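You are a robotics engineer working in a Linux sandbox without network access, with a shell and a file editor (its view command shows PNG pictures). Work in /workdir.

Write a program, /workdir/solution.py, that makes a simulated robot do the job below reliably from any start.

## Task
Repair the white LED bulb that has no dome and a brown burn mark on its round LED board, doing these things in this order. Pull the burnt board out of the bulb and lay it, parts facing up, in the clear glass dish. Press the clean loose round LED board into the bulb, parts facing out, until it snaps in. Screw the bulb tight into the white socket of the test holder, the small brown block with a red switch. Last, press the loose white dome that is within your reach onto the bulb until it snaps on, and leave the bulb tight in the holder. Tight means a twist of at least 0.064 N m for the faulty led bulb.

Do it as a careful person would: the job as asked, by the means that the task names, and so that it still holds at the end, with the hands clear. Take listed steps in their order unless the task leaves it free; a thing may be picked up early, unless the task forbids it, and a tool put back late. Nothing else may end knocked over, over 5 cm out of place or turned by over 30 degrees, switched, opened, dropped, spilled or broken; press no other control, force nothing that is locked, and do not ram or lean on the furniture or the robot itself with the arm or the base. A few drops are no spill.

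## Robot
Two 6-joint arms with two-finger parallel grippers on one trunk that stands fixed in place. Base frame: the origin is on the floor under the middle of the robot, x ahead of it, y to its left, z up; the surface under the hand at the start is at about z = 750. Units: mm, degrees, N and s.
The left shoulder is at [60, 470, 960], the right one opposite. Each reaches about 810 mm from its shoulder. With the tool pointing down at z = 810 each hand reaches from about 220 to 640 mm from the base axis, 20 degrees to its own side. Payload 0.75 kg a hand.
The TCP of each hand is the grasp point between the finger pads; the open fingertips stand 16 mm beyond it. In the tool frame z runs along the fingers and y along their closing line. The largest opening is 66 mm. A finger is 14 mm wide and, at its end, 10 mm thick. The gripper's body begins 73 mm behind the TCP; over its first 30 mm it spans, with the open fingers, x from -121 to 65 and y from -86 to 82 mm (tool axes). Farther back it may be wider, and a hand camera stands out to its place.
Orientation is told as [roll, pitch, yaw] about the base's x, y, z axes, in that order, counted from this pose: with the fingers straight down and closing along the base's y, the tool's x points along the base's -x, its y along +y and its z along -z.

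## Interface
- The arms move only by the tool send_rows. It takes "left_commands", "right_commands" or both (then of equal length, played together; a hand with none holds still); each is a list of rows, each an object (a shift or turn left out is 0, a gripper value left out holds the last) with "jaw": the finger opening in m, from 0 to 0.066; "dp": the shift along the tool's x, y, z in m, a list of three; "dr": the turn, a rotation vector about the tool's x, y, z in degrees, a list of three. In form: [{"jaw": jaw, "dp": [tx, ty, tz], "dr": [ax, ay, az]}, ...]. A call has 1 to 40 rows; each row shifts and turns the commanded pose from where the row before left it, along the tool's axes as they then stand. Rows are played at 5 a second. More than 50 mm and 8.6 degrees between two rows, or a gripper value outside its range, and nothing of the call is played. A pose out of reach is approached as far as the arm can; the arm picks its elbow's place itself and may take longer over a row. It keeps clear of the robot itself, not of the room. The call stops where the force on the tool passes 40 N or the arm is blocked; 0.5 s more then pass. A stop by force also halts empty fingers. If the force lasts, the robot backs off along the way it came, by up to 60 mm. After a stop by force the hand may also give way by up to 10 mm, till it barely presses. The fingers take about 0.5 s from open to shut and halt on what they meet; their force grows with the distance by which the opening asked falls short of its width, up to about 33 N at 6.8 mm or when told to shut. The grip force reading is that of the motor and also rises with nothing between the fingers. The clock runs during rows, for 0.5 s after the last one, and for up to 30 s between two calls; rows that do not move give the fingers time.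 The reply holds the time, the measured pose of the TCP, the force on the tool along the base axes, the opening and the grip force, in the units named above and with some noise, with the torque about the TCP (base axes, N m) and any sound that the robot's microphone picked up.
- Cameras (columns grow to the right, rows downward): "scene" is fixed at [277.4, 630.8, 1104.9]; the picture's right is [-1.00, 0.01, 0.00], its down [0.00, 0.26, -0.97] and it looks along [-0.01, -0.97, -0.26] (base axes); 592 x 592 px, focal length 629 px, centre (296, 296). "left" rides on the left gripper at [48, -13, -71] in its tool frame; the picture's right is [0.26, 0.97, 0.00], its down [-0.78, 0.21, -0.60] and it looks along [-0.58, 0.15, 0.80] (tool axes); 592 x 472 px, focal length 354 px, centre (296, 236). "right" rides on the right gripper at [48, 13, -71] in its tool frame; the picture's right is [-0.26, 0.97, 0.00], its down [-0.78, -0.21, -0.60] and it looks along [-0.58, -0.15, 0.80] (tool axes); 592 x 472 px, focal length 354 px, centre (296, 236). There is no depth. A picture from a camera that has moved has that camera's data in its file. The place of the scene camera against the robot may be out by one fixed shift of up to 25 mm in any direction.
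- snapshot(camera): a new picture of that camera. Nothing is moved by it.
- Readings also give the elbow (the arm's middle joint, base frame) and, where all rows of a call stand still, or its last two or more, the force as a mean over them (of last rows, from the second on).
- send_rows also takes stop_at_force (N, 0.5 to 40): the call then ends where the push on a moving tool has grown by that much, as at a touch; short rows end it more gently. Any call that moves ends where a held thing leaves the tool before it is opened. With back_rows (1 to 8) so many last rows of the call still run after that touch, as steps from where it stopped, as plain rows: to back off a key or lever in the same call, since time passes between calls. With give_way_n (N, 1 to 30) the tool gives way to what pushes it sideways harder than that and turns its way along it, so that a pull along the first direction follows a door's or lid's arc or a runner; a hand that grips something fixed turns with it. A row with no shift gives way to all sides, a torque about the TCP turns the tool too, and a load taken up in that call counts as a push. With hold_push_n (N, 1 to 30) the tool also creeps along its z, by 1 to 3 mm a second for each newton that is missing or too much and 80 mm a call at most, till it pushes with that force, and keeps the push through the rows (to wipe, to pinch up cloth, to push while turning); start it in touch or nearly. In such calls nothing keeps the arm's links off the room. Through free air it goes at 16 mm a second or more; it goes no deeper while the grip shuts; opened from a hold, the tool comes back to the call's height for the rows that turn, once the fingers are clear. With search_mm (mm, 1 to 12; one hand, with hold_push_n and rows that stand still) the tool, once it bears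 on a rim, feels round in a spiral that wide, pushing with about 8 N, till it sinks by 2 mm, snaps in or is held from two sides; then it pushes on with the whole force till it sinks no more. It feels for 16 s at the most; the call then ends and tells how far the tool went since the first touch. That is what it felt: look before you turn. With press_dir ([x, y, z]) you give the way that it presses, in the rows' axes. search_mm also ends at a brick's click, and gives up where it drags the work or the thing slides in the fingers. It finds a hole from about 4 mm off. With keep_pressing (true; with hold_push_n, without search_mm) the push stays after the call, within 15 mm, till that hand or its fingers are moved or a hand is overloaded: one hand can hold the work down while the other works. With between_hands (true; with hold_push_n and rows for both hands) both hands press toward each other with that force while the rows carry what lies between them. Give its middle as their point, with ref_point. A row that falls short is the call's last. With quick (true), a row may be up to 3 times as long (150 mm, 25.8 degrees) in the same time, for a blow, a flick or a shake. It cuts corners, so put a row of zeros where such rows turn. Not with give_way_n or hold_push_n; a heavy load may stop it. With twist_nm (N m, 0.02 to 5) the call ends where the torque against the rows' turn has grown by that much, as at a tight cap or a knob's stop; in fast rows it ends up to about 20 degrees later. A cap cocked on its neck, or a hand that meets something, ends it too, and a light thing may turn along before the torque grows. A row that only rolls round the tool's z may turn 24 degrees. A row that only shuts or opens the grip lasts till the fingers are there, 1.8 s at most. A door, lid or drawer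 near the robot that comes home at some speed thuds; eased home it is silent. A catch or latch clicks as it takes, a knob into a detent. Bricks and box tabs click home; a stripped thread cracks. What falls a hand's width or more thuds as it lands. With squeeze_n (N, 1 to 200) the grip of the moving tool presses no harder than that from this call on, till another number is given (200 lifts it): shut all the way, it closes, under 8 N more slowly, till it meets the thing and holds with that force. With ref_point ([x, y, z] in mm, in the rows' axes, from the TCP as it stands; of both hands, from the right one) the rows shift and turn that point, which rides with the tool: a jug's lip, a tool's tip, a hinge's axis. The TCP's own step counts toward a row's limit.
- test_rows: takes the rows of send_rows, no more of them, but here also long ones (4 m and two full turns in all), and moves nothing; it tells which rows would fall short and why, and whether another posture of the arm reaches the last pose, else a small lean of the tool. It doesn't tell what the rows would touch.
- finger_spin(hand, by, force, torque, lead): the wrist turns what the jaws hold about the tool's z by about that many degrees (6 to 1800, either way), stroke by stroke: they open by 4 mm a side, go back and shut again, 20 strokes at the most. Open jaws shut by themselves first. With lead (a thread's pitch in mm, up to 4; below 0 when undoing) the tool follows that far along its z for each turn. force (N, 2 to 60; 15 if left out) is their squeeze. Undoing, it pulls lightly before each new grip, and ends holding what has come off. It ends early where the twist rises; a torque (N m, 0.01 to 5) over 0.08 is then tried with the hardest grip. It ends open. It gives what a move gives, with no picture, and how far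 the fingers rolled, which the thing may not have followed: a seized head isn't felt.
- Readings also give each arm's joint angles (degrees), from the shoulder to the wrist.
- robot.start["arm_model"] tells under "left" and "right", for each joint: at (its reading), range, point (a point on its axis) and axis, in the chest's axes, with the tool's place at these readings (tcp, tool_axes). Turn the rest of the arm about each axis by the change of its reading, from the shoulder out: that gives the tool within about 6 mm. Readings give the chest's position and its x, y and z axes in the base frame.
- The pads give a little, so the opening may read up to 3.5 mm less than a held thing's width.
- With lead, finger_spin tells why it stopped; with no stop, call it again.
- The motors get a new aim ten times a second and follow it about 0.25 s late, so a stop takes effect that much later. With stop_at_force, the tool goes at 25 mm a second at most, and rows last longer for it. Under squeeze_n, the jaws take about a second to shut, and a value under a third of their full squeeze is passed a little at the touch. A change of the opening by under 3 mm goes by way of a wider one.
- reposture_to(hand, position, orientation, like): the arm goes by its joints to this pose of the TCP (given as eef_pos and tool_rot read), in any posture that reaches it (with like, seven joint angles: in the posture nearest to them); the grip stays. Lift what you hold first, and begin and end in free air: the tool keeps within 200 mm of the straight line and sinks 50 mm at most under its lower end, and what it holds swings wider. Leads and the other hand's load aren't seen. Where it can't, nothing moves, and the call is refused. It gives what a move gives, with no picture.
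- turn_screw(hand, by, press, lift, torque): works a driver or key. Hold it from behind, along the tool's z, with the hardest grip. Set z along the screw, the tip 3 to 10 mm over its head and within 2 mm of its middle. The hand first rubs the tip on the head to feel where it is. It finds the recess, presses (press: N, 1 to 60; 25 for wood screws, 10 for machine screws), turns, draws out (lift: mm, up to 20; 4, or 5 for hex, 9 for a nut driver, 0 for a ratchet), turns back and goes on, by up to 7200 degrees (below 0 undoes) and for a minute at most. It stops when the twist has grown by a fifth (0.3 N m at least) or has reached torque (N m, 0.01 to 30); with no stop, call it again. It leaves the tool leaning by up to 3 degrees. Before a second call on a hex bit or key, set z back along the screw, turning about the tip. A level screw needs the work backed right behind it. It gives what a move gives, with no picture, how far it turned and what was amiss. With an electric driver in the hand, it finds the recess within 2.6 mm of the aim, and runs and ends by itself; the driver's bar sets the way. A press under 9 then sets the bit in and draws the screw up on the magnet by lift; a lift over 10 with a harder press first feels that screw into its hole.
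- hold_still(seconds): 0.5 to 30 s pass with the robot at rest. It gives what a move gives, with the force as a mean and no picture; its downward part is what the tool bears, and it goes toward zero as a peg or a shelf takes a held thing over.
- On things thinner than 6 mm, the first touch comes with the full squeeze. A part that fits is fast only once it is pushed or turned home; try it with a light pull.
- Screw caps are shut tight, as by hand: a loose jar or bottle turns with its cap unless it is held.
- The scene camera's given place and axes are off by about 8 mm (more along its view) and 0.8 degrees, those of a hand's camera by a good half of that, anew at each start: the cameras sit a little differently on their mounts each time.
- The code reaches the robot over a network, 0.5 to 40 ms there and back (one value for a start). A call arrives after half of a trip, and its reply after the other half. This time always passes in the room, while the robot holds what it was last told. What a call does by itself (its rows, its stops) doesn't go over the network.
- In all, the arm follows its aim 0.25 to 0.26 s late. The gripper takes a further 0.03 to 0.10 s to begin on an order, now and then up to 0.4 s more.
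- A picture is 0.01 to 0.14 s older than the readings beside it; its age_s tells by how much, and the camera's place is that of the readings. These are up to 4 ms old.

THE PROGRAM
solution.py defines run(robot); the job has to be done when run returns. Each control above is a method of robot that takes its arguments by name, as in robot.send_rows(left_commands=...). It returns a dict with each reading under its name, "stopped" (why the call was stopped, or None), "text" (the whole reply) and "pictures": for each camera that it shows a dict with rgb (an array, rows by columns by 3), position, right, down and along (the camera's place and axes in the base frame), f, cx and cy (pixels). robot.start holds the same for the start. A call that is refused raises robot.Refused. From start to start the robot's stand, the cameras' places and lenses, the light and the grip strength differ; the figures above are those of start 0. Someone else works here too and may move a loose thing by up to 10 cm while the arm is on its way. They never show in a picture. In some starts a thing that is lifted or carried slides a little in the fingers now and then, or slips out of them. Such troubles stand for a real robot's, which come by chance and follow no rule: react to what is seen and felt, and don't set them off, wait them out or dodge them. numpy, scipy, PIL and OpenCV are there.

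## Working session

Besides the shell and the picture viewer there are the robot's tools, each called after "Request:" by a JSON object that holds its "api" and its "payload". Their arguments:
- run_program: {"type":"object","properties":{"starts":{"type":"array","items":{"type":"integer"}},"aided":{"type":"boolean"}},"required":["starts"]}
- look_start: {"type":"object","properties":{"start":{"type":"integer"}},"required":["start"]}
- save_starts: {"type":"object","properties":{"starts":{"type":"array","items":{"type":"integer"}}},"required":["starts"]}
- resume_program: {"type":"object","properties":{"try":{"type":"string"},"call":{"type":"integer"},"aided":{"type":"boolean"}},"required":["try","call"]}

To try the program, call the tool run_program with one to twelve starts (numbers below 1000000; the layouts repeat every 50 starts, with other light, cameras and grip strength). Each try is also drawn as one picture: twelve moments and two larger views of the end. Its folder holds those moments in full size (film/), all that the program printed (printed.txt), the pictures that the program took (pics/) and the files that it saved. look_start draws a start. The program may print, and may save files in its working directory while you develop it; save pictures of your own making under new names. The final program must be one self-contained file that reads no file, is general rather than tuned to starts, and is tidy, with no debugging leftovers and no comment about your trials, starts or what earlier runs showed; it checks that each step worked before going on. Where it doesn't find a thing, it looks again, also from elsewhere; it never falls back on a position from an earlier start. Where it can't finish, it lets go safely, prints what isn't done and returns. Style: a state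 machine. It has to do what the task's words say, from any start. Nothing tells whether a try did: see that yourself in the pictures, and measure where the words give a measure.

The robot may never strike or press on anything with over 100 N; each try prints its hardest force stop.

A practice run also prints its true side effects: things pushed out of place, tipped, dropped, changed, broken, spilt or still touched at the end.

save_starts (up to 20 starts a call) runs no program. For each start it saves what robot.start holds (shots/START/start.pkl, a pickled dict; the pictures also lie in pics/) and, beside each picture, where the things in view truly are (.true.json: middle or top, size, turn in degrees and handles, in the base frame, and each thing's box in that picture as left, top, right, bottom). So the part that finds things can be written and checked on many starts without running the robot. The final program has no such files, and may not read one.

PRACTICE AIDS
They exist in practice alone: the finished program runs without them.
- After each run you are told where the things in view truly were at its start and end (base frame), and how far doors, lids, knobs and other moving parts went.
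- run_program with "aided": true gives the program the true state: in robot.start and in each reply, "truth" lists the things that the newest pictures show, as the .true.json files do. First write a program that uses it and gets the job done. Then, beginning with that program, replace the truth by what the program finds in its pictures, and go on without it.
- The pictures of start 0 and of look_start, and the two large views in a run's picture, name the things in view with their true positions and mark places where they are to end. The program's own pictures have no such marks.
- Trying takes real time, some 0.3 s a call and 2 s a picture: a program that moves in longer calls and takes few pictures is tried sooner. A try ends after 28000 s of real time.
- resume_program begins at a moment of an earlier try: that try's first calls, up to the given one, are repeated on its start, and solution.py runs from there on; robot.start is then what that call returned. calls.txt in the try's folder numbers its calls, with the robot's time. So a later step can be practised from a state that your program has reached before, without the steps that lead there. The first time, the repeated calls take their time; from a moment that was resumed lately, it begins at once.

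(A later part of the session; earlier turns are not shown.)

View /workdir/v/sheet.png

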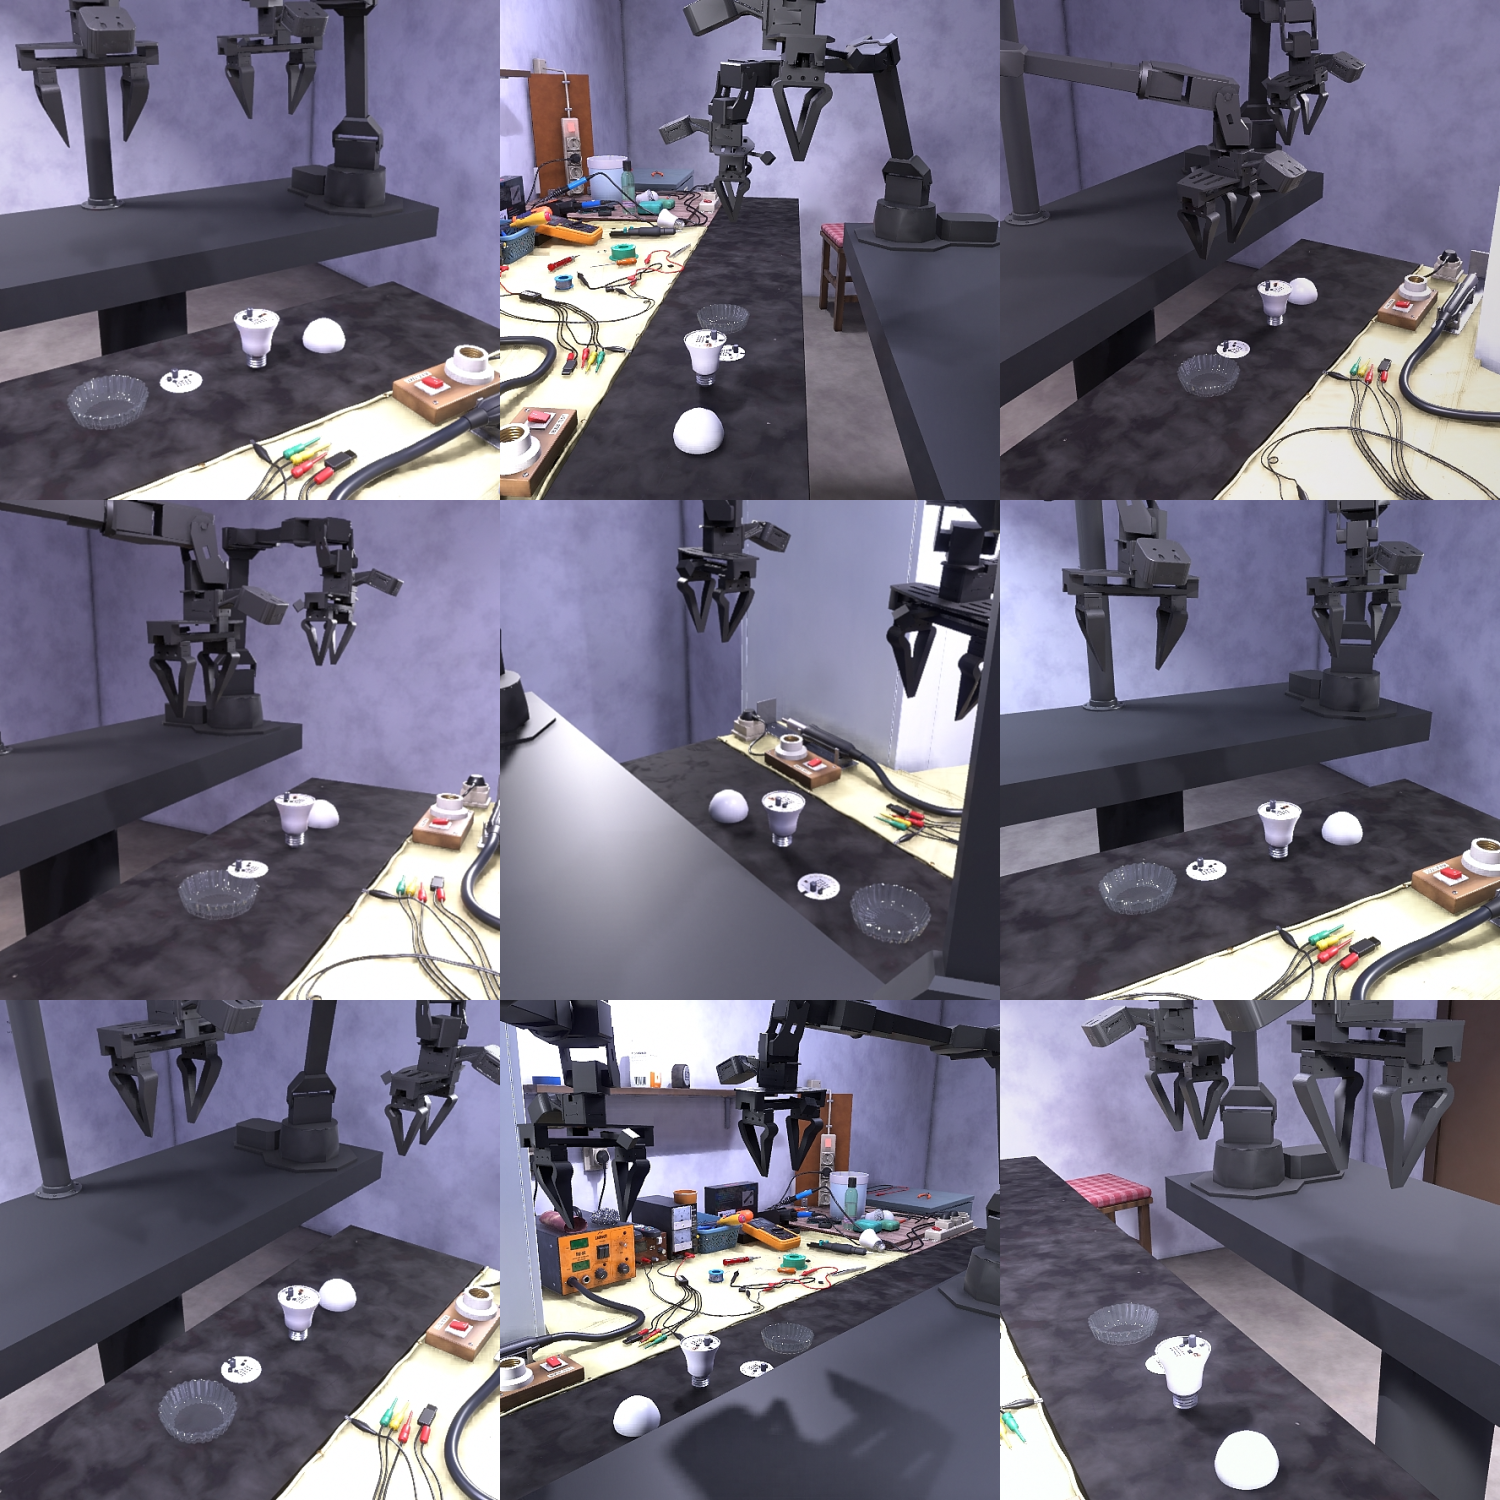

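View /workdir/v/zoom.png

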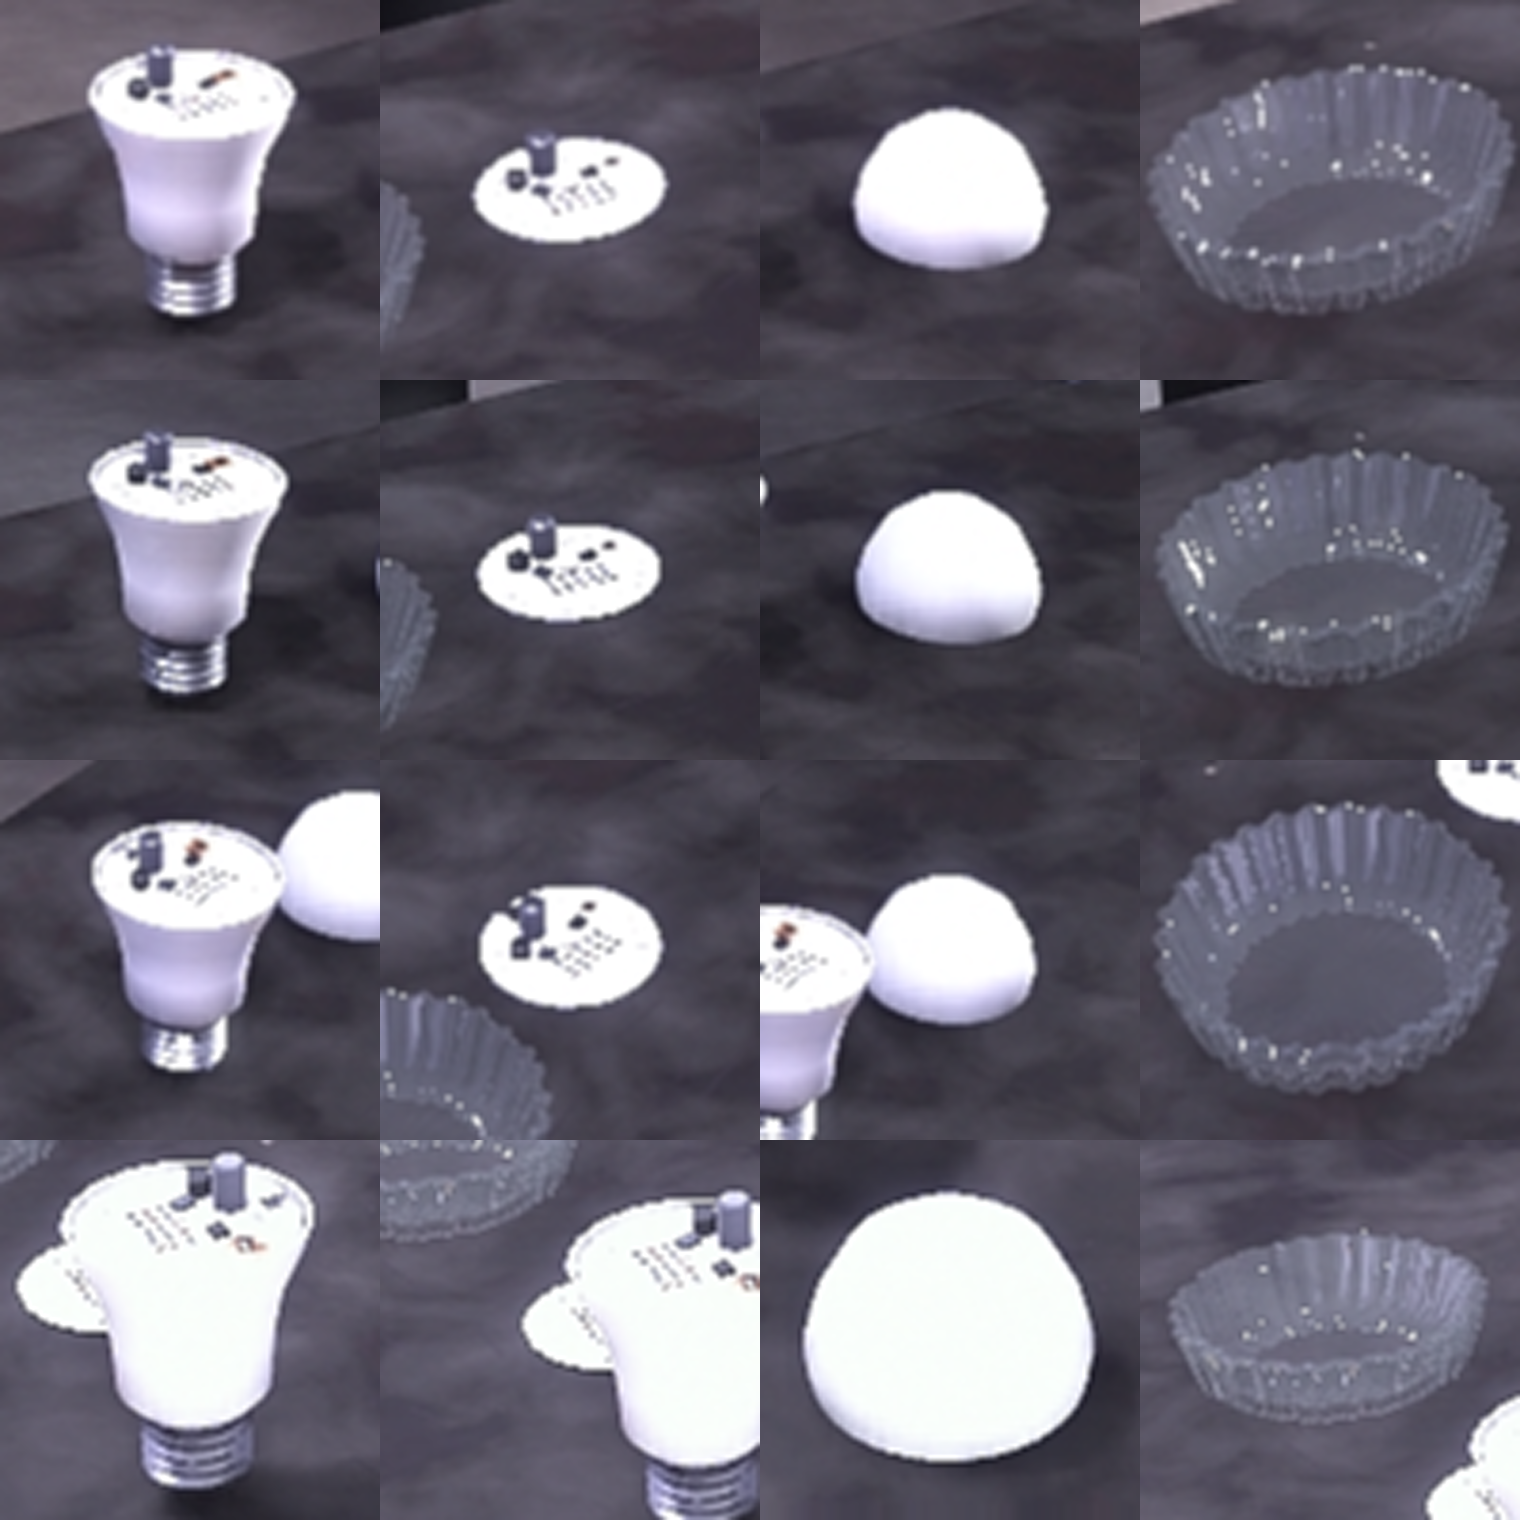

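```bash
cd /workdir; mkdir -p dev; cat > dev/base.py <<'E'
import numpy as np, cv2, pickle, time
from scipy.spatial.transform import Rotation as Rot
np.set_printoptions(precision=1,suppress=True,linewidth=200)
R0=np.diag([-1.,1,-1])
def rpy2R(r): return Rot.from_euler('xyz',r,degrees=True).as_matrix()@R0
def R2rpy(R): return Rot.from_matrix(R@R0).as_euler('xyz',degrees=True)
LOG=[]
class Rig:
    def __init__(s,robot):
        s.r=robot; s.last=robot.start
        s.cmd={h:s.pose(h) for h in('left','right')}
    def pose(s,h): return np.array(s.last[h+'_eef_pos'],float),rpy2R(s.last[h+'_tool_rot'])
    def rows(s,p0,Ra,p1,Rb,step=40,dstep=8,jaw=None):
        rv=Rot.from_matrix(Ra.T@Rb).as_rotvec(degrees=True)
        n=int(max(1,np.ceil(np.linalg.norm(p1-p0)/step),np.ceil(np.linalg.norm(rv)/dstep)))
        out=[]
        for i in range(n):
            Ri=Ra@Rot.from_rotvec(rv*i/n,degrees=True).as_matrix()
            r={'dp':(Ri.T@(p1-p0)/n/1000).tolist(),'dr':(rv/n).tolist()}
            if jaw is not None: r['jaw']=jaw/1000
            out.append(r)
        return out
    def go(s,h,p,R,step=40,dstep=8,jaw=None,frm=None,**k):
        p=np.array(p,float)
        if np.shape(R)==(3,): R=rpy2R(R)
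        p0,Ra=frm or s.cmd[h]
        rows=s.rows(p0,Ra,p,R,step,dstep,jaw)
        for i in range(0,len(rows),40):
            s.last=s.r.send_rows(**{h+'_commands':rows[i:i+40]},**k)
        s.cmd[h]=(p,R)
        s.show(h,'go %s %s'%(p,R2rpy(R)))
        return s.last
    def show(s,h,tag=''):
        l=s.last
        print(h,tag,'-> t',l['clock'],l[h+'_eef_pos'],l[h+'_tool_rot'],'F',l[h+'_ft_force'],'M',l[h+'_moment'],'w',l[h+'_width'],l[h+'_grip_force'],'q',l[h+'_joint angles'],'stop',l['stopped'],list(l.get('pictures',{})))
    def snap(s,c,tag=''):
        r=s.r.snapshot(camera=c)
        LOG.append(dict(tag=tag,cam=c,reply=r,last={k:v for k,v in s.last.items() if k!='pictures'}))
        return r
def dump(): pickle.dump(LOG,open('log.pkl','wb'))
E
cat > dev/e1.py <<'E'
def run(robot):
    g=Rig(robot)
    print(dir(robot))
    r=g.go('right',[320,-200,1000],[0,20,0]); print(r['text']); print(r.keys())
    r=g.snap('right'); print(r['text']); print(r.keys())
    r=robot.send_rows(right_commands=[{}]); print(r['text'])
    r=robot.send_rows(right_commands=[{}]); print(r['text'])
    g.go('left',[320,200,1000],[0,20,0]); g.snap('left')
    g.go('right',[300,-150,920],[0,20,0]); g.snap('right')
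    g.go('right',[300,-150,830],[0,0,0]); g.snap('right'); g.snap('scene')
    g.go('right',[300,-150,790],[0,0,0]); g.snap('right')
    g.go('right',[300,-150,900],[0,0,0]); g.snap('right')
    g.go('right',[310,-50,900],[0,0,0]); g.snap('right')
    g.go('right',[310,-50,860],[0,0,0]); g.snap('right'); g.snap('scene')
    g.go('right',[320,-250,950],[0,0,0])
    g.go('right',[300,-250,850],[0,0,0]); g.snap('right')
    g.go('left',[420,150,950],[0,0,0]); g.snap('left'); g.snap('scene')
    dump()
E
cat dev/base.py dev/e1.py > solution.py
```

```text
(no output)
```

Request:
{"api": "run_program", "payload": {"starts": [0], "aided": true}}

```text
start 0: the program ran to its end; ended at 15 s after 26 calls; force stops 0; side effects: none; picture: runs/004_start0/film.png
truly, at the start (base frame, mm): faulty led bulb middle [320.0, -50.0, 786.0], turned -90.0 degrees; faulty led board middle [320.0, -50.0, 827.0], turned -90.0 degrees; glass dish middle [320.0, -250.0, 763.0], turned -90.0 degrees; bulb test holder middle [497.0, 120.0, 775.0], turned -90.0 degrees; bulb diffuser middle [310.0, 70.0, 768.0], turned -90.0 degrees; black crocodile clip middle [473.0, -139.0, 754.0], turned 176.0 degrees; new led board middle [300.0, -150.0, 757.0], turned -90.0 degrees; green hook clip lead middle [571.0, -250.0, 752.0]; green hook clip middle [489.0, -95.0, 753.0], turned 99.0 degrees; yellow hook clip lead middle [575.0, -247.0, 752.0]; bulb test switch middle [496.0, 86.0, 778.0], turned to -12.0 degrees (shut -12.0, open 12.0); red hook clip middle [515.0, -104.0, 753.0], turned 103.0 degrees; yellow hook clip middle [501.0, -93.0, 753.0], turned 96.0 degrees; red hook clip lead middle [584.0, -249.0, 752.0]; black tester clip middle [546.0, -390.0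, 755.0], turned -56.0 degrees; black crocodile clip lead middle [591.0, -233.0, 753.0]
truly, at the end (base frame, mm): faulty led bulb middle [320.0, -50.0, 786.0], turned -90.0 degrees; faulty led board middle [320.0, -50.0, 827.0], turned -90.0 degrees; glass dish middle [320.0, -250.0, 763.0], turned -90.0 degrees; bulb test holder middle [497.0, 120.0, 775.0], turned -90.0 degrees; new led board middle [300.0, -150.0, 757.0], turned -90.0 degrees; bulb test switch middle [496.0, 86.0, 778.0], turned to -12.0 degrees (shut -12.0, open 12.0); bulb test holder cord middle [491.0, 229.0, 767.0]; black crocodile clip middle [473.0, -139.0, 754.0], turned 176.0 degrees; bulb diffuser middle [310.0, 70.0, 768.0], turned -90.0 degrees; hot air wand middle [574.0, 160.0, 780.0], turned 90.0 degrees; green hook clip middle [489.0, -95.0, 753.0], turned 99.0 degrees; yellow hook clip middle [501.0, -93.0, 753.0], turned 96.0 degrees; red hook clip middle [515.0, -104.0, 753.0], turned 103.0 degrees; green hook clip lead middle [571.0, -250.0, 752.0]; yellow hook clip lead middle [575.0, -247.0, 752.0]; red lead plug middle [537.0, -105.0, 754.0], turned 104.0 degrees
truly, parts that move: bulb test switch turns from -12 (shut) to 12 (open) degrees: -12 at the start, -12 to -12 on the way, -12 at the end
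elbow: [165.8, 329.0, 1208.6]
right_eef_pos: [321.3, -204.8, 1003.1]
right_tool_rot: [0.1, 19.3, 0.1]
right_ft_force: [-13.0, -11.2, -5.3]
right_mean force: [-12.81, -11.4, -5.94]
right_moment: [0.11, -0.31, 0.01]
right_width: 66.0
right_grip_force: 0.0
right_joint angles: [39.0, 12.9, 0.0, 86.2, 12.1, 96.0, 38.5]
right_elbow: [159.1, -393.4, 1239.3]
right joints allow a turn about the tool's z of: [130.0, -210.0]
chest position: [0.0, 0.0, 960.0]
chest axes: [[1.0, 0.0, 0.0], [0.0, 1.0, 0.0], [0.0, 0.0, 1.0]]
left go [ 320.  200. 1000.] [ 0. 20.  0.] -> t 3.8 [322.7, 196.0, 994.6] [0.3, 20.1, 0.0] F [13.1, -9.9, 0.2] M [-0.14, -0.35, 0.12] w 66.0 0.0 q [39.7, 15.0, 0.0, 85.0, 12.5, 95.8, 39.1] stop None []
right go [ 300. -150.  920.] [ 0. 20.  0.] -> t 5.0 [305.2, -152.1, 928.4] [0.4, 18.9, 0.4] F [2.4, 1.6, 6.5] M [-0.22, 0.06, 0.14] w 66.0 0.1 q [45.6, 20.6, 0.0, 89.4, 13.7, 83.5, 42.1] stop None []
right go [ 300. -150.  830.] [0. 0. 0.] -> t 6.2 [302.9, -149.9, 837.4] [0.3, 0.0, 0.0] F [4.2, 4.5, 3.8] M [-0.07, 0.14, -0.06] w 66.0 0.1 q [52.7, 20.9, 0.0, 106.4, 0.3, 52.5, 52.5] stop None []
right go [ 300. -150.  790.] [0. 0. 0.] -> t 7.0 [303.4, -150.1, 798.0] [0.7, -0.9, 0.1] F [1.8, 3.6, 4.4] M [-0.13, 0.21, -0.03] w 66.0 0.1 q [52.9, 25.3, 0.0, 108.6, -0.4, 45.1, 53.0] stop None []
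right go [ 300. -150.  900.] [0. 0. 0.] -> t 8.2 [297.2, -155.5, 887.6] [-1.5, 0.6, 0.0] F [-0.1, -1.9, -8.8] M [0.17, -0.11, 0.08] w 66.0 0.1 q [53.2, 15.5, 0.0, 103.7, -0.4, 62.5, 53.3] stop None []
right go [310. -50. 900.] [0. 0. 0.] -> t 9.4 [310.8, -55.0, 902.2] [0.0, -0.5, 0.1] F [-10.0, -17.3, -2.4] M [0.18, -0.02, 0.01] w 66.0 0.2 q [59.0, 29.1, 0.0, 78.5, -0.4, 72.1, 59.0] stop None []
right go [310. -50. 860.] [0. 0. 0.] -> t 10.2 [313.3, -49.5, 870.6] [0.5, -0.8, 0.1] F [2.3, 3.5, 5.9] M [-0.15, 0.2, 0.03] w 66.0 0.0 q [59.1, 32.1, 0.0, 79.8, -0.4, 67.3, 59.1] stop None []
right go [ 320. -250.  950.] [0. 0. 0.] -> t 12.0 [321.4, -246.2, 945.1] [-0.4, 0.1, 0.1] F [12.0, 11.6, -0.8] M [0.15, -0.29, 0.0] w 66.0 0.0 q [40.7, 1.5, 0.0, 110.7, -0.2, 68.1, 40.6] stop None []
right go [ 300. -250.  850.] [0. 0. 0.] -> t 13.1 [305.6, -247.7, 859.1] [0.7, -1.0, 0.0] F [3.2, 0.9, 5.3] M [-0.13, 0.12, 0.05] w 66.0 0.0 q [42.2, 7.1, 0.0, 122.6, -0.2, 49.1, 42.2] stop None []
left go [420. 150. 950.] [0. 0. 0.] -> t 14.5 [417.4, 153.4, 957.8] [-0.3, 0.5, -0.1] F [-12.8, 11.3, -1.7] M [0.14, 0.34, -0.01] w 66.0 0.0 q [41.3, 25.3, 0.0, 74.0, 0.6, 80.9, 41.1] stop None []
```

```bash
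cd /workdir; ls -R runs/004_start0 | head -80; head -c 5000 runs/004_start0/printed.txt; cat runs/004_start0/calls.txt
```

```text
runs/004_start0:
calls.txt
film
film.png
log.pkl
pics
printed.txt
solution.py

runs/004_start0/film:
00_0s.png
01_0s.png
02_5s.png
03_5s.png
04_6s.png
05_6s.png
06_10s.png
07_10s.png
08_15s.png
09_15s.png
10_15s.png
11_15s.png

runs/004_start0/pics:
000_left.json
000_left.png
000_right.json
000_right.png
000_scene.json
000_scene.png
002_right.json
002_right.png
006_left.json
006_left.png
009_right.json
009_right.png
011_right.json
011_right.png
012_scene.json
012_scene.png
014_right.json
014_right.png
016_right.json
016_right.png
018_right.json
018_right.png
020_right.json
020_right.png
021_scene.json
021_scene.png
024_right.json
024_right.png
026_left.json
026_left.png
027_scene.json
027_scene.png
['Refused', '__class__', '__delattr__', '__dict__', '__dir__', '__doc__', '__eq__', '__firstlineno__', '__format__', '__ge__', '__getattr__', '__getattribute__', '__getstate__', '__gt__', '__hash__', '__init__', '__init_subclass__', '__le__', '__lt__', '__module__', '__ne__', '__new__', '__reduce__', '__reduce_ex__', '__repr__', '__setattr__', '__sizeof__', '__static_attributes__', '__str__', '__subclasshook__', '__weakref__', '_answer', '_n', 'start']
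right go [ 320. -200. 1000.] [ 0. 20.  0.] -> t 1.2 [321.8, -205.8, 1002.9] [0.0, 19.1, 0.1] F [-13.8, -12.3, -6.2] M [0.1, -0.26, -0.01] w 66.0 0.0 q [38.9, 12.8, 0.0, 86.3, 11.9, 95.8, 38.4] stop None []
clock: 1.2
left_eef_pos: [342.5, 90.5, 1040.6]
left_tool_rot: [0.7, 0.5, 0.0]
left_ft_force: [0.8, 0.3, 0.1]
left_moment: [0.03, 0.11, -0.05]
left_width: 66.0
left_grip_force: 0.1
left_joint angles: [53.3, 24.3, 0.0, 59.7, 0.0, 96.9, 53.2]
left_elbow: [165.8, 329.0, 1208.6]
right_eef_pos: [321.8, -205.8, 1002.9]
right_tool_rot: [0.0, 19.1, 0.1]
right_ft_force: [-13.8, -12.3, -6.2]
right_moment: [0.1, -0.26, -0.01]
right_width: 66.0
right_grip_force: 0.0
right_joint angles: [38.9, 12.8, 0.0, 86.3, 11.9, 95.8, 38.4]
right_elbow: [159.2, -392.3, 1238.7]
right joints allow a turn about the tool's z of: [130.0, -210.0]
chest position: [0.0, 0.0, 960.0]
chest axes: [[1.0, 0.0, 0.0], [0.0, 1.0, 0.0], [0.0, 0.0, 1.0]]
dict_keys(['stopped', 'text', 'clock', 'left_eef_pos', 'left_tool_rot', 'left_ft_force', 'left_moment', 'left_width', 'left_grip_force', 'left_joint angles', 'left_elbow', 'right_eef_pos', 'right_tool_rot', 'right_ft_force', 'right_moment', 'right_width', 'right_grip_force', 'right_joint angles', 'right_elbow', "right joints allow a turn about the tool's z of", 'chest position', 'chest axes', 'truth', 'pictures'])
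taken
dict_keys(['stopped', 'text', 'taken', 'truth', 'pictures'])
clock: 2.0
left_eef_pos: [342.4, 90.5, 1040.6]
left_tool_rot: [0.7, 0.5, 0.0]
left_ft_force: [0.0, -0.3, 0.2]
left_mean force: [0.59, -0.21, 0.5]
left_moment: [-0.01, 0.11, -0.03]
left_width: 66.0
left_grip_force: 0.0
left_joint angles: [53.3, 24.3, 0.0, 59.7, 0.0, 96.9, 53.2]
left_elbow: [165.8, 329.0, 1208.6]
right_eef_pos: [321.3, -205.0, 1002.9]
right_tool_rot: [0.0, 19.3, 0.1]
right_ft_force: [-13.3, -11.3, -6.4]
right_mean force: [-13.63, -12.2, -6.03]
right_moment: [0.08, -0.32, 0.0]
right_width: 66.0
right_grip_force: 0.0
right_joint angles: [39.0, 12.9, 0.0, 86.2, 12.1, 96.0, 38.5]
right_elbow: [159.1, -393.4, 1239.3]
right joints allow a turn about the tool's z of: [130.0, -210.0]
chest position: [0.0, 0.0, 960.0]
chest axes: [[1.0, 0.0, 0.0], [0.0, 1.0, 0.0], [0.0, 0.0, 1.0]]
clock: 2.7
left_eef_pos: [342.4, 90.5, 1040.6]
left_tool_rot: [0.7, 0.5, 0.0]
left_ft_force: [0.4, -0.7, 0.5]
left_mean force: [0.29, 0.42, 0.68]
left_moment: [0.02, 0.1, -0.01]
left_width: 66.0
left_grip_force: 0.1
left_joint angles: [53.3, 24.3, 0.0, 59.7, 0.0, 96.9, 53.2]
left_elbow: [165.8, 329.0, 1208.6]
right_eef_pos: [321.3, -204.8, 1003.1]
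right_tool_rot: [0.1, 19.3, 0.1]
right_ft_force: [-13.0, -11.2, -5.3]
right_mean force: [-12.81, -11.4, -5.94]
right_moment: [0.11, -0.31, 0.01]
right_width: 66.0
right_grip_force: 0.0
right_joint angles: [39.0, 12.9, 0.0, 86.2, 12.1, 96.0, 38.5]
right_elbow: [159.1, -393.4, 1239.3]
right joints allow a turn about the tool's z of: [130.0, -210.0]
chest position: [0.0, 0.0, 960.0]
chest axes: [[1.0, 0.0, 0.0], [0.0, 1.0, 0.0], [0.0, 0.0, 1.0]]
left go [ 320.  200. 1000.] [ 0. 20.  0.] -> t 3.8 [322.7, 196.0, 994.6] [0.3, 20.1, 0.0] F [13.1, -9.9, 0.2] M [-0.14, -0.35, 0.12] w 66.0 0.0 q [39.7, 15.0, 0.0, 85.0, 12.5, 95.8, 39.1] stop None []
right go [ 300. -150.  920.] [ 0. 20.  0.] -> t 5.0 [305.2, -152.1, 928.4] [0.4, 18.9, 0.4] F [2.4, 1.6, 6.5] M [-0.22, 0.06, 0.14] w 66.0 0.1 q [45.6, 20.6, 0.0, 89.4, 13.7, 83.5, 42.1] stop None []
right go [ 300. -150.  830.] [0. 0. 0.] -> t 6.2 [302.9, -149.9, 837.4] [0.3, 0.0, 0.0] F [4.2, 4.5, 3.8] M [-0.07, 0.14, -0.06] w 66.0 0.1 q [52.7, 20.9, 0.0, 106.4, 0.3, 52.5, 52.5] stop None []
right go [ 300. -150.  790.] [0. 0. 0.] -> t 7.0 [303.4, -150.1, 798.0] [0.7, -0.9, 0.1] F [1.8, 3.6, 4.4] M [-0.13, 0.21, -0.03] w 66.0 0.1 q [52.9, 25.3, 0.0, 108.6, -0.4, 45.1, 53.0] stop None []
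right go [ 300. -150.  900.] [0. 0. 0.] -> t 8.2 [297.2, -155.5, 887.6] [-1.5, 0.6, 0.0] F [-0.1, -1.9, -8.8] M [0.17, -0.11, 0.08] w 66.0 0.1 q [53.2, 15.5, 0.0, 103.7, -0.4, 62.5, 53.3] stop None []
right go [310. -50. 900.] [0. 0. 0.] -> t 9.4 [310.8, -55.0, 902.2] [0.0, -0.5, 0.1] F [-10.0, -17.3, -2.4] M [0.18, -0.02, 0.01] w 66.0 0.2 q [59.0, 29.1, 0.0, 78.5, -0.4, 72.1, 59.0] stop None []
right go [310. -50. 860.] [0. 0. 0.] -> t 10.2 [313.3, -49.5, 870.6] [0.5, -0.8, 0.1] F [2.3, 3.5, 5.9] M [-0.15, 0.2, 0.03] w 66.0 0.0 q [59.1, 32.1, 0.0, 79.8, -0.4, 67.3, 59.1] stop None []
right go [ 320. -250.  950.] [0. 0. 0.] -> t 12.0 [321.4, -246.2, 945.1] [-0.4, 0.1, 0.1] F [12.0, 11.6, -0.8] M [0.15, -0.29, 0.0] w 66.0 0.0 q [401 1.2 s send_rows
2 1.2 s snapshot
3 2.0 s send_rows
4 2.7 s send_rows
5 3.8 s send_rows
6 3.9 s snapshot
7 5.0 s send_rows
8 5.0 s snapshot
9 6.2 s send_rows
10 6.2 s snapshot
11 6.3 s snapshot
12 7.0 s send_rows
13 7.1 s snapshot
14 8.2 s send_rows
15 8.2 s snapshot
16 9.4 s send_rows
17 9.4 s snapshot
18 10.2 s send_rows
19 10.2 s snapshot
20 10.2 s snapshot
21 12.0 s send_rows
22 13.1 s send_rows
23 13.2 s snapshot
24 14.5 s send_rows
25 14.6 s snapshot
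26 14.6 s snapshot
```

View /workdir/runs/004_start0/film.png

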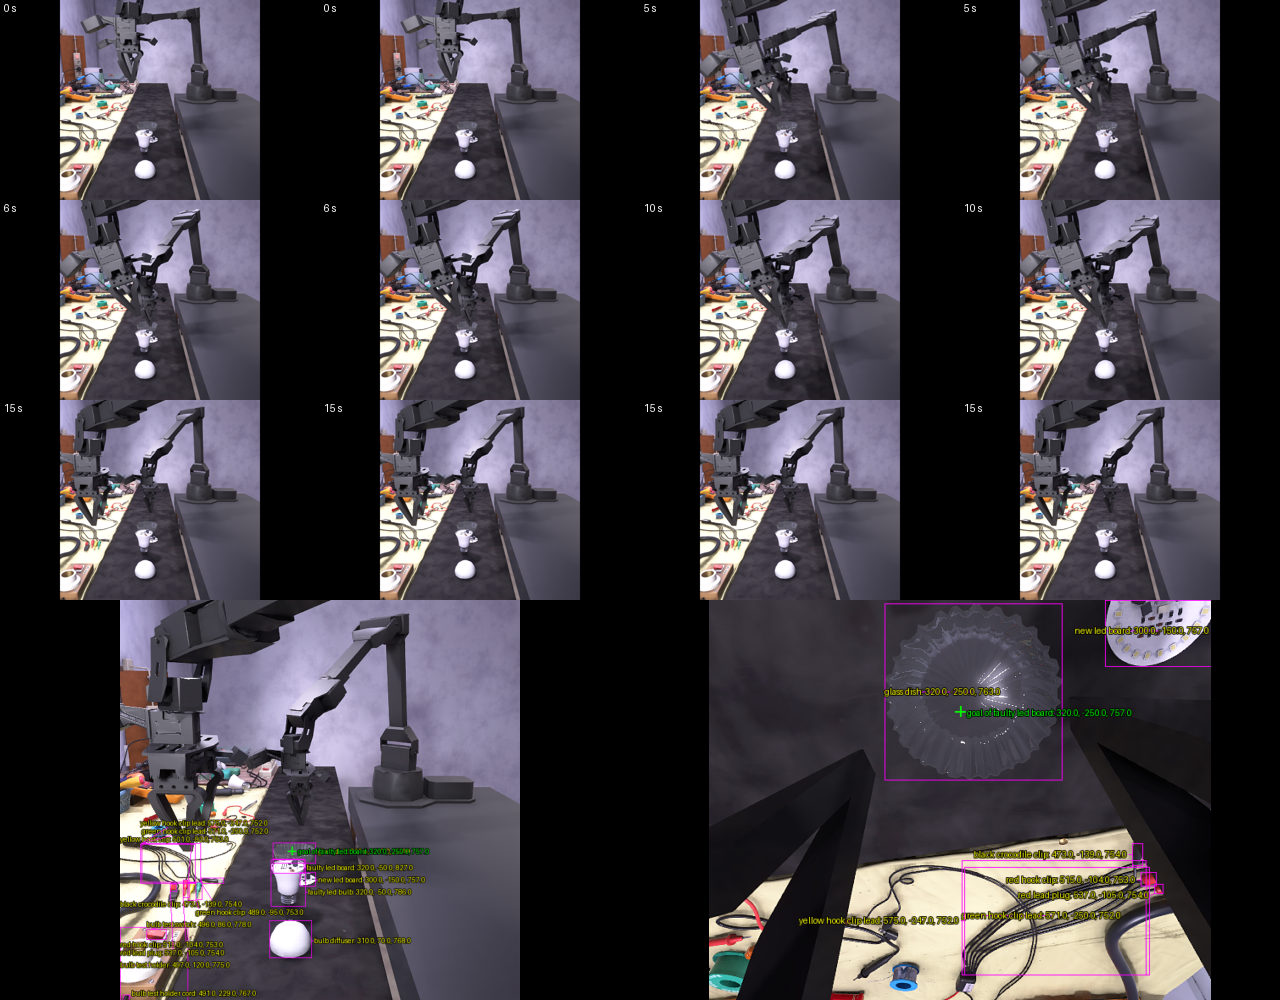

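```bash
cd /workdir; cat > mont.py <<'E'
import sys,cv2,numpy as np,glob,os
# usage: mont.py run cols scale n1 n2 ...
run=sys.argv[1]; cols=int(sys.argv[2]); sc=float(sys.argv[3])
d=glob.glob(f'runs/{run}*')[0]
fs=sorted(glob.glob(d+'/pics/*.png'))
if len(sys.argv)>4:
    sel=[]
    for a in sys.argv[4:]:
        if '-' in a:
            lo,hi=map(int,a.split('-')); sel+=[f for f in fs if lo<=int(os.path.basename(f).split('_')[0])<=hi]
        else: sel+=[f for f in fs if int(os.path.basename(f).split('_')[0])==int(a)]
    fs=sel
ims=[]
for f in fs:
    im=cv2.imread(f)
    if im.shape[0]>472: im=im[-472:]
    im=cv2.resize(im,None,fx=sc,fy=sc,interpolation=cv2.INTER_AREA if sc<1 else cv2.INTER_CUBIC)
    cv2.putText(im,os.path.basename(f)[:-4],(5,18),0,.55,(0,255,0),2); ims.append(im)
while len(ims)%cols: ims.append(ims[0]*0)
cv2.imwrite('v/m.png',np.vstack([np.hstack(ims[i:i+cols]) for i in range(0,len(ims),cols)]))
E
python3 mont.py 004 3 1 2 6 9 11 14 18 20 26 27
```

```text
(no output)
```

View /workdir/v/m.png

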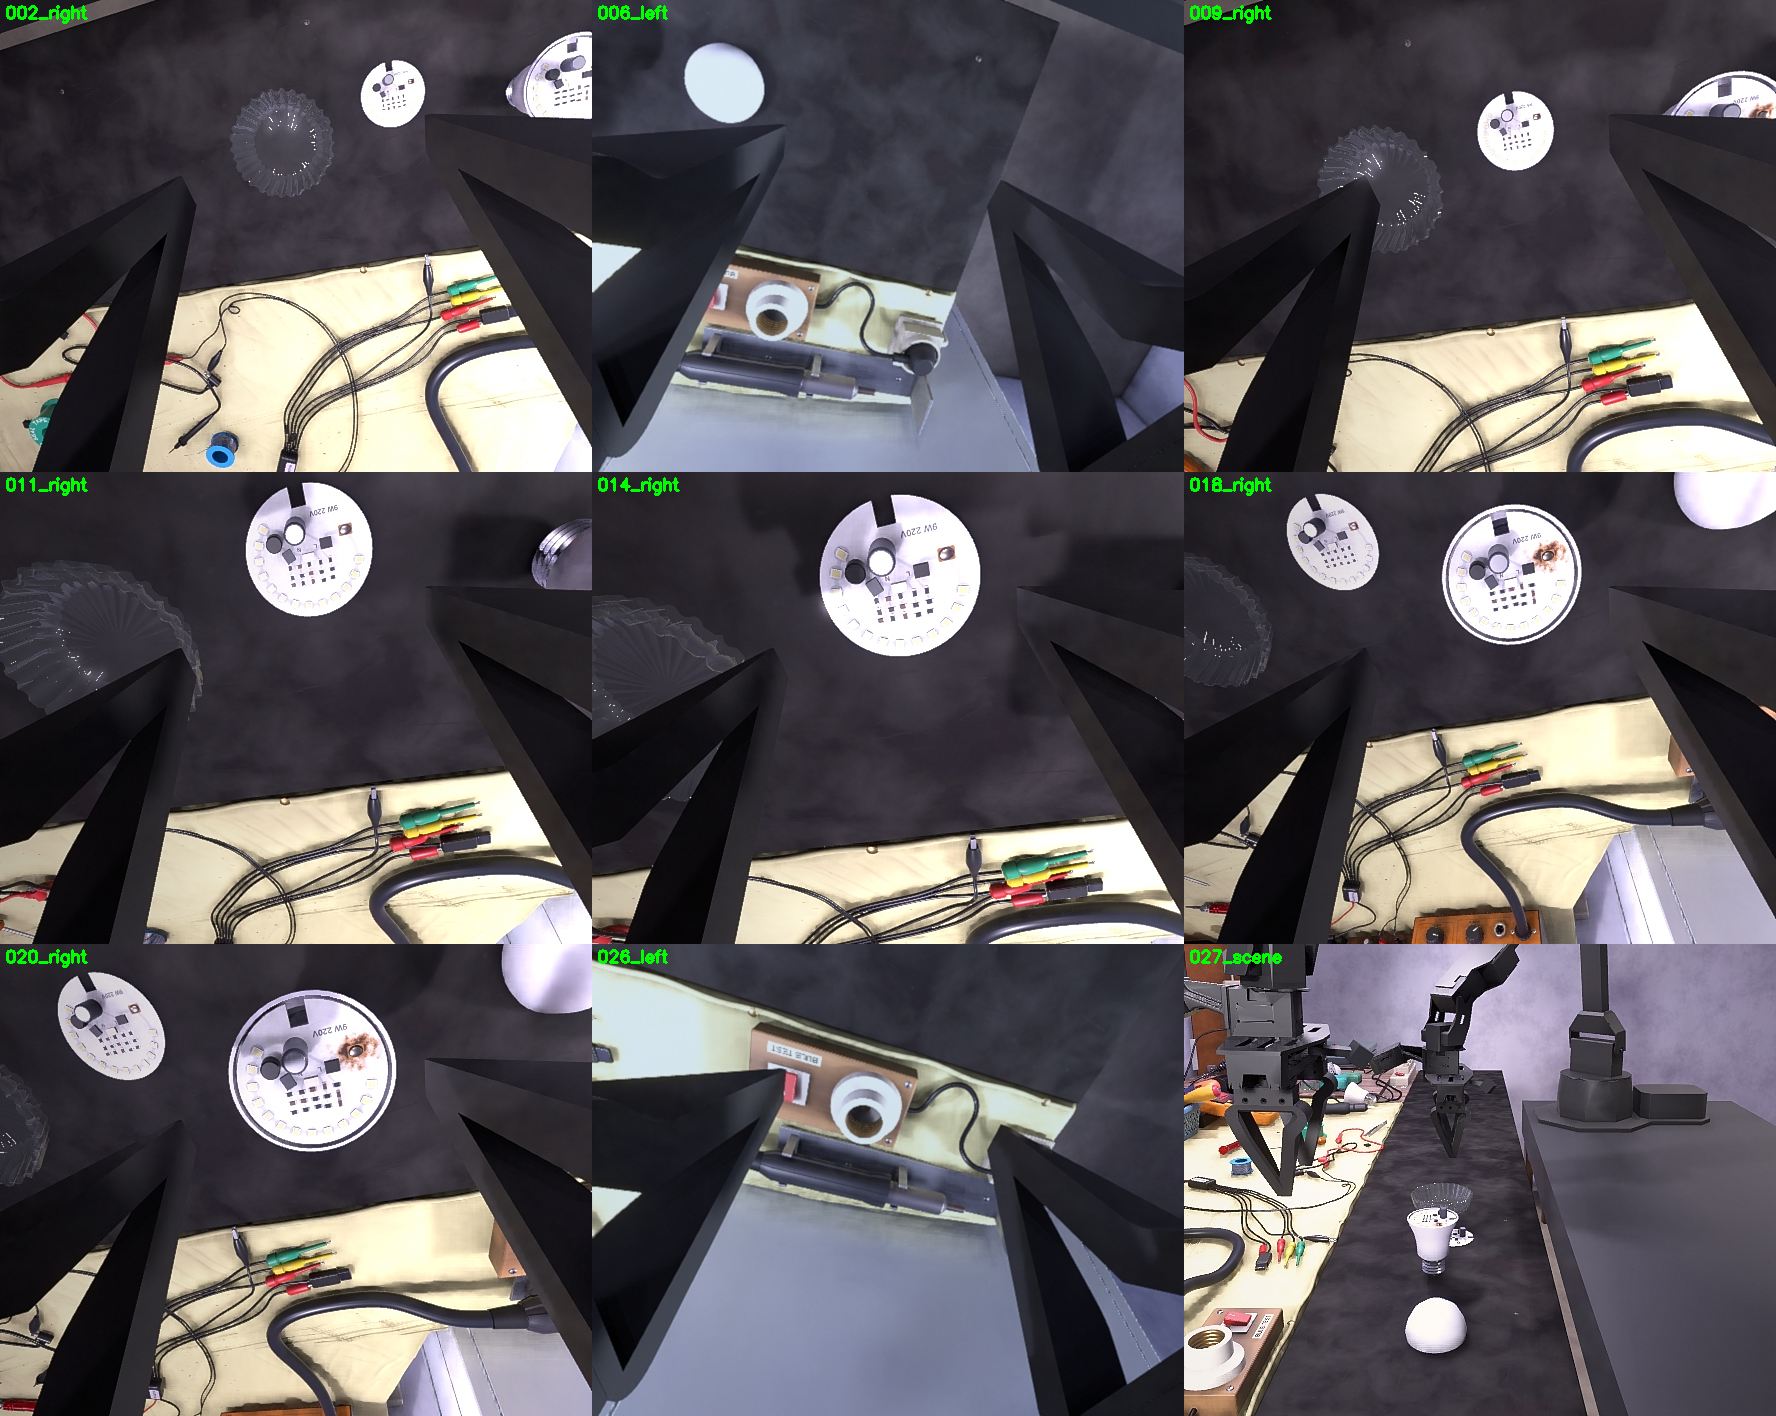

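```bash
cd /workdir; cat > crop.py <<'E'
import sys,cv2,numpy as np,glob
# crop.py gamma size  run:pic:cx:cy:half ...
gam=float(sys.argv[1]); S=int(sys.argv[2]); ims=[]
for a in sys.argv[3:]:
    r,p,cx,cy,h=a.split(':'); cx,cy,h=int(cx),int(cy),int(h)
    f=glob.glob(glob.glob(f'runs/{r}*')[0]+f'/pics/{int(p):03d}_*.png')[0]
    im=cv2.copyMakeBorder(cv2.imread(f),400,400,400,400,0)[400+cy-h:400+cy+h,400+cx-h:400+cx+h]
    im=cv2.resize(im,(S,S),interpolation=cv2.INTER_CUBIC)
    im=(255*(im/255.)**gam).astype(np.uint8)
    cv2.putText(im,a,(5,18),0,.55,(0,255,0),2);ims.append(im)
cols=min(len(ims),max(1,1600//S))
while len(ims)%cols: ims.append(ims[0]*0)
cv2.imwrite('v/c.png',np.vstack([np.hstack(ims[i:i+cols]) for i in range(0,len(ims),cols)]))
E
python3 crop.py 1 750 004:14:308:102:100 004:20:312:128:100 004:26:250:150:100 004:27:250:410:60
```

```text
(no output)
```

View /workdir/v/c.png

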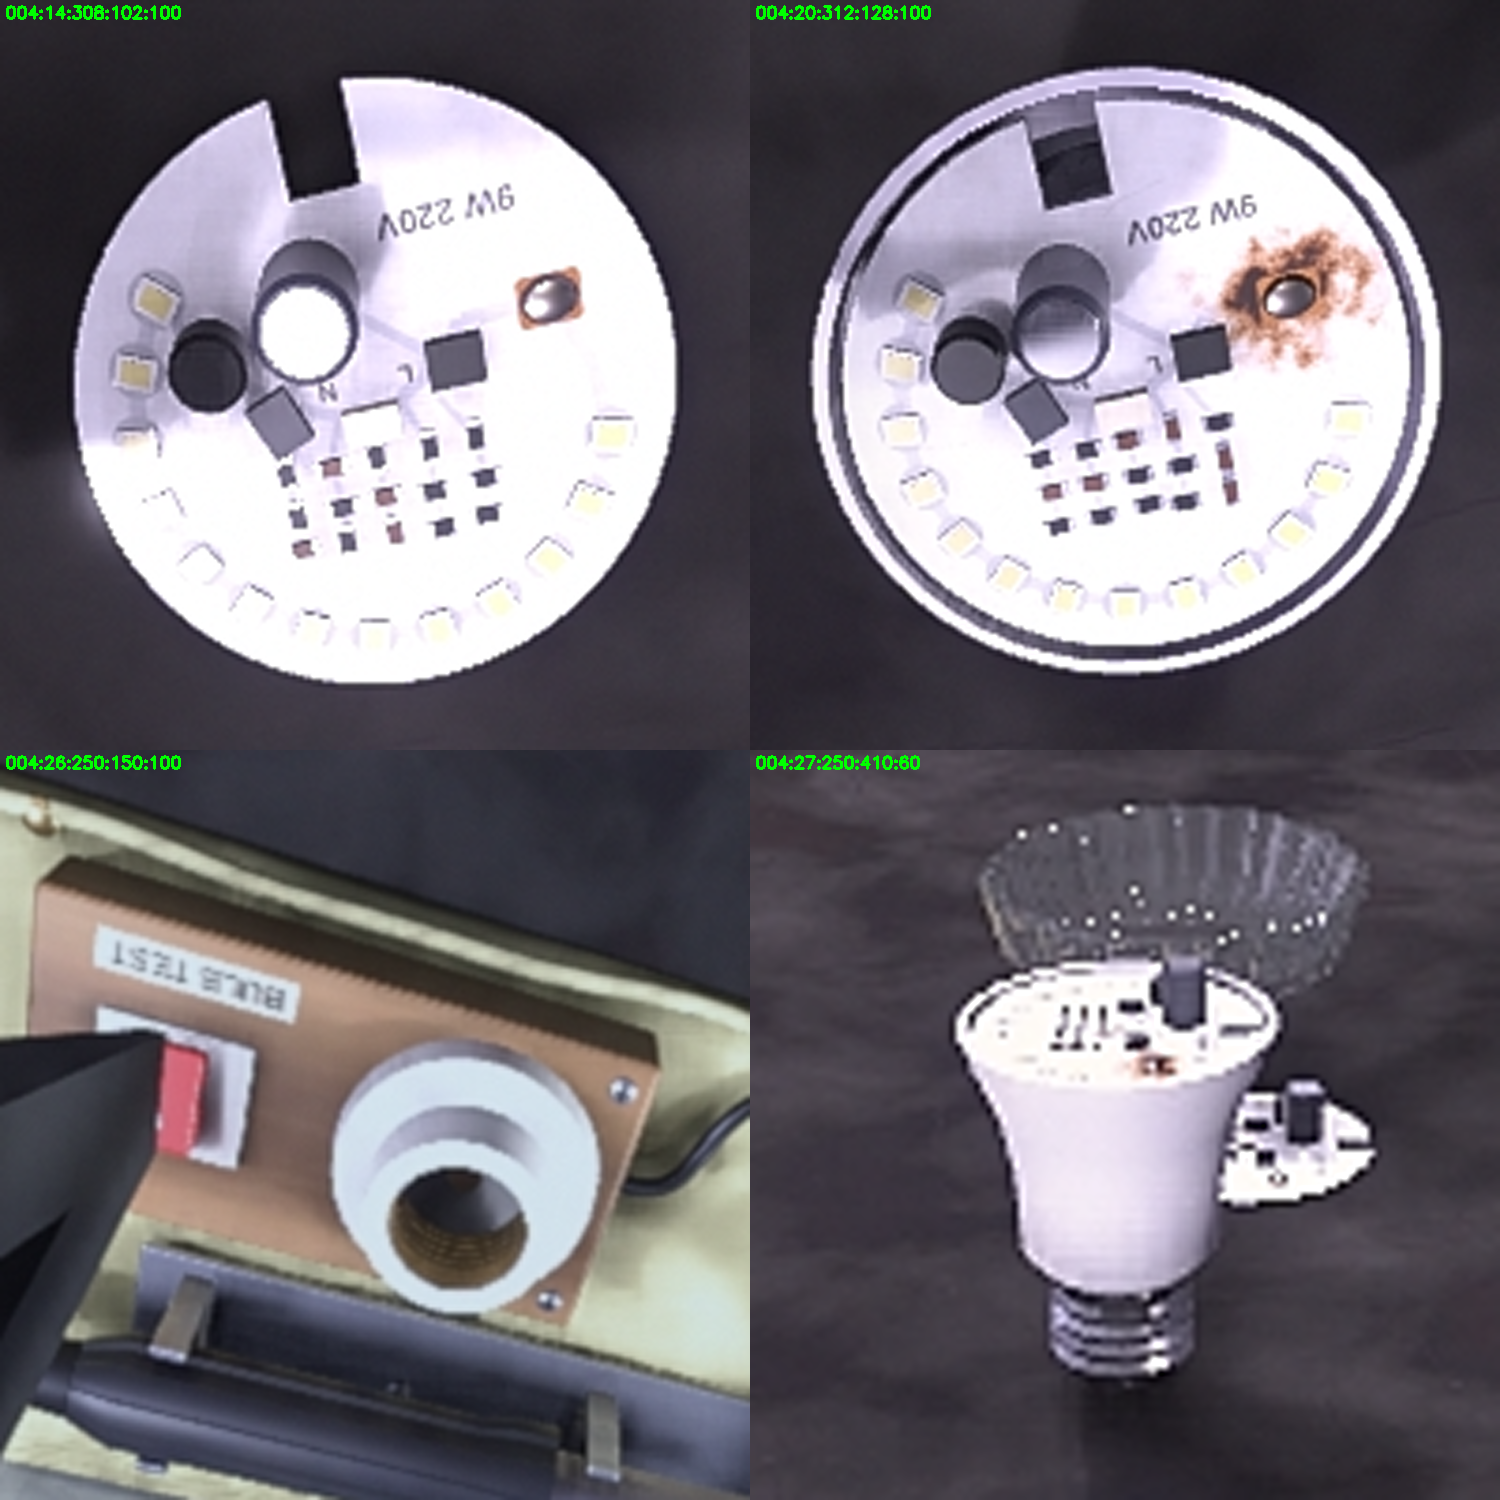

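```bash
cd /workdir; cat > dev/e2.py <<'E'
def run(robot):
    g=Rig(robot)
    rng=np.random.default_rng(1)
    T={t['name']:t for t in robot.start['truth']} if isinstance(robot.start['truth'],list) else None
    print(type(robot.start['truth']))
    LOG.append(dict(tag='start',start=robot.start))
    b=np.array(T['faulty led bulb']['centre'])
    g.go('left',[300,400,1000],[0,0,0])
    for h,sg in (('right',-1),('left',1)):
        for i in range(26):
            p=[b[0]+rng.uniform(-40,50),b[1]+sg*rng.uniform(-100,200),rng.uniform(890,1020)]
            r=[rng.uniform(-25,25),rng.uniform(-10,30),rng.uniform(-60,60)]
            if i<6: r=[0,10,0]
            g.go(h,p,r); g.last=robot.send_rows(**{h+'_commands':[{}]}); g.snap(h,'rand')
        p0=np.array([b[0],b[1]+sg*30,900.])
        for d in ([30,0,0],[-30,0,0],[0,30,0],[0,-30,0],[0,0,30],[0,0,-30]):
            g.go(h,p0+d,[0,0,0]); g.go(h,p0,[0,0,0]); g.last=robot.send_rows(**{h+'_commands':[{}]}); g.snap(h,'rep')
        g.go(h,[300,sg*400,1000],[0,0,0])
    dump()
E
cat dev/base.py dev/e2.py > solution.py
```

```text
(no output)
```

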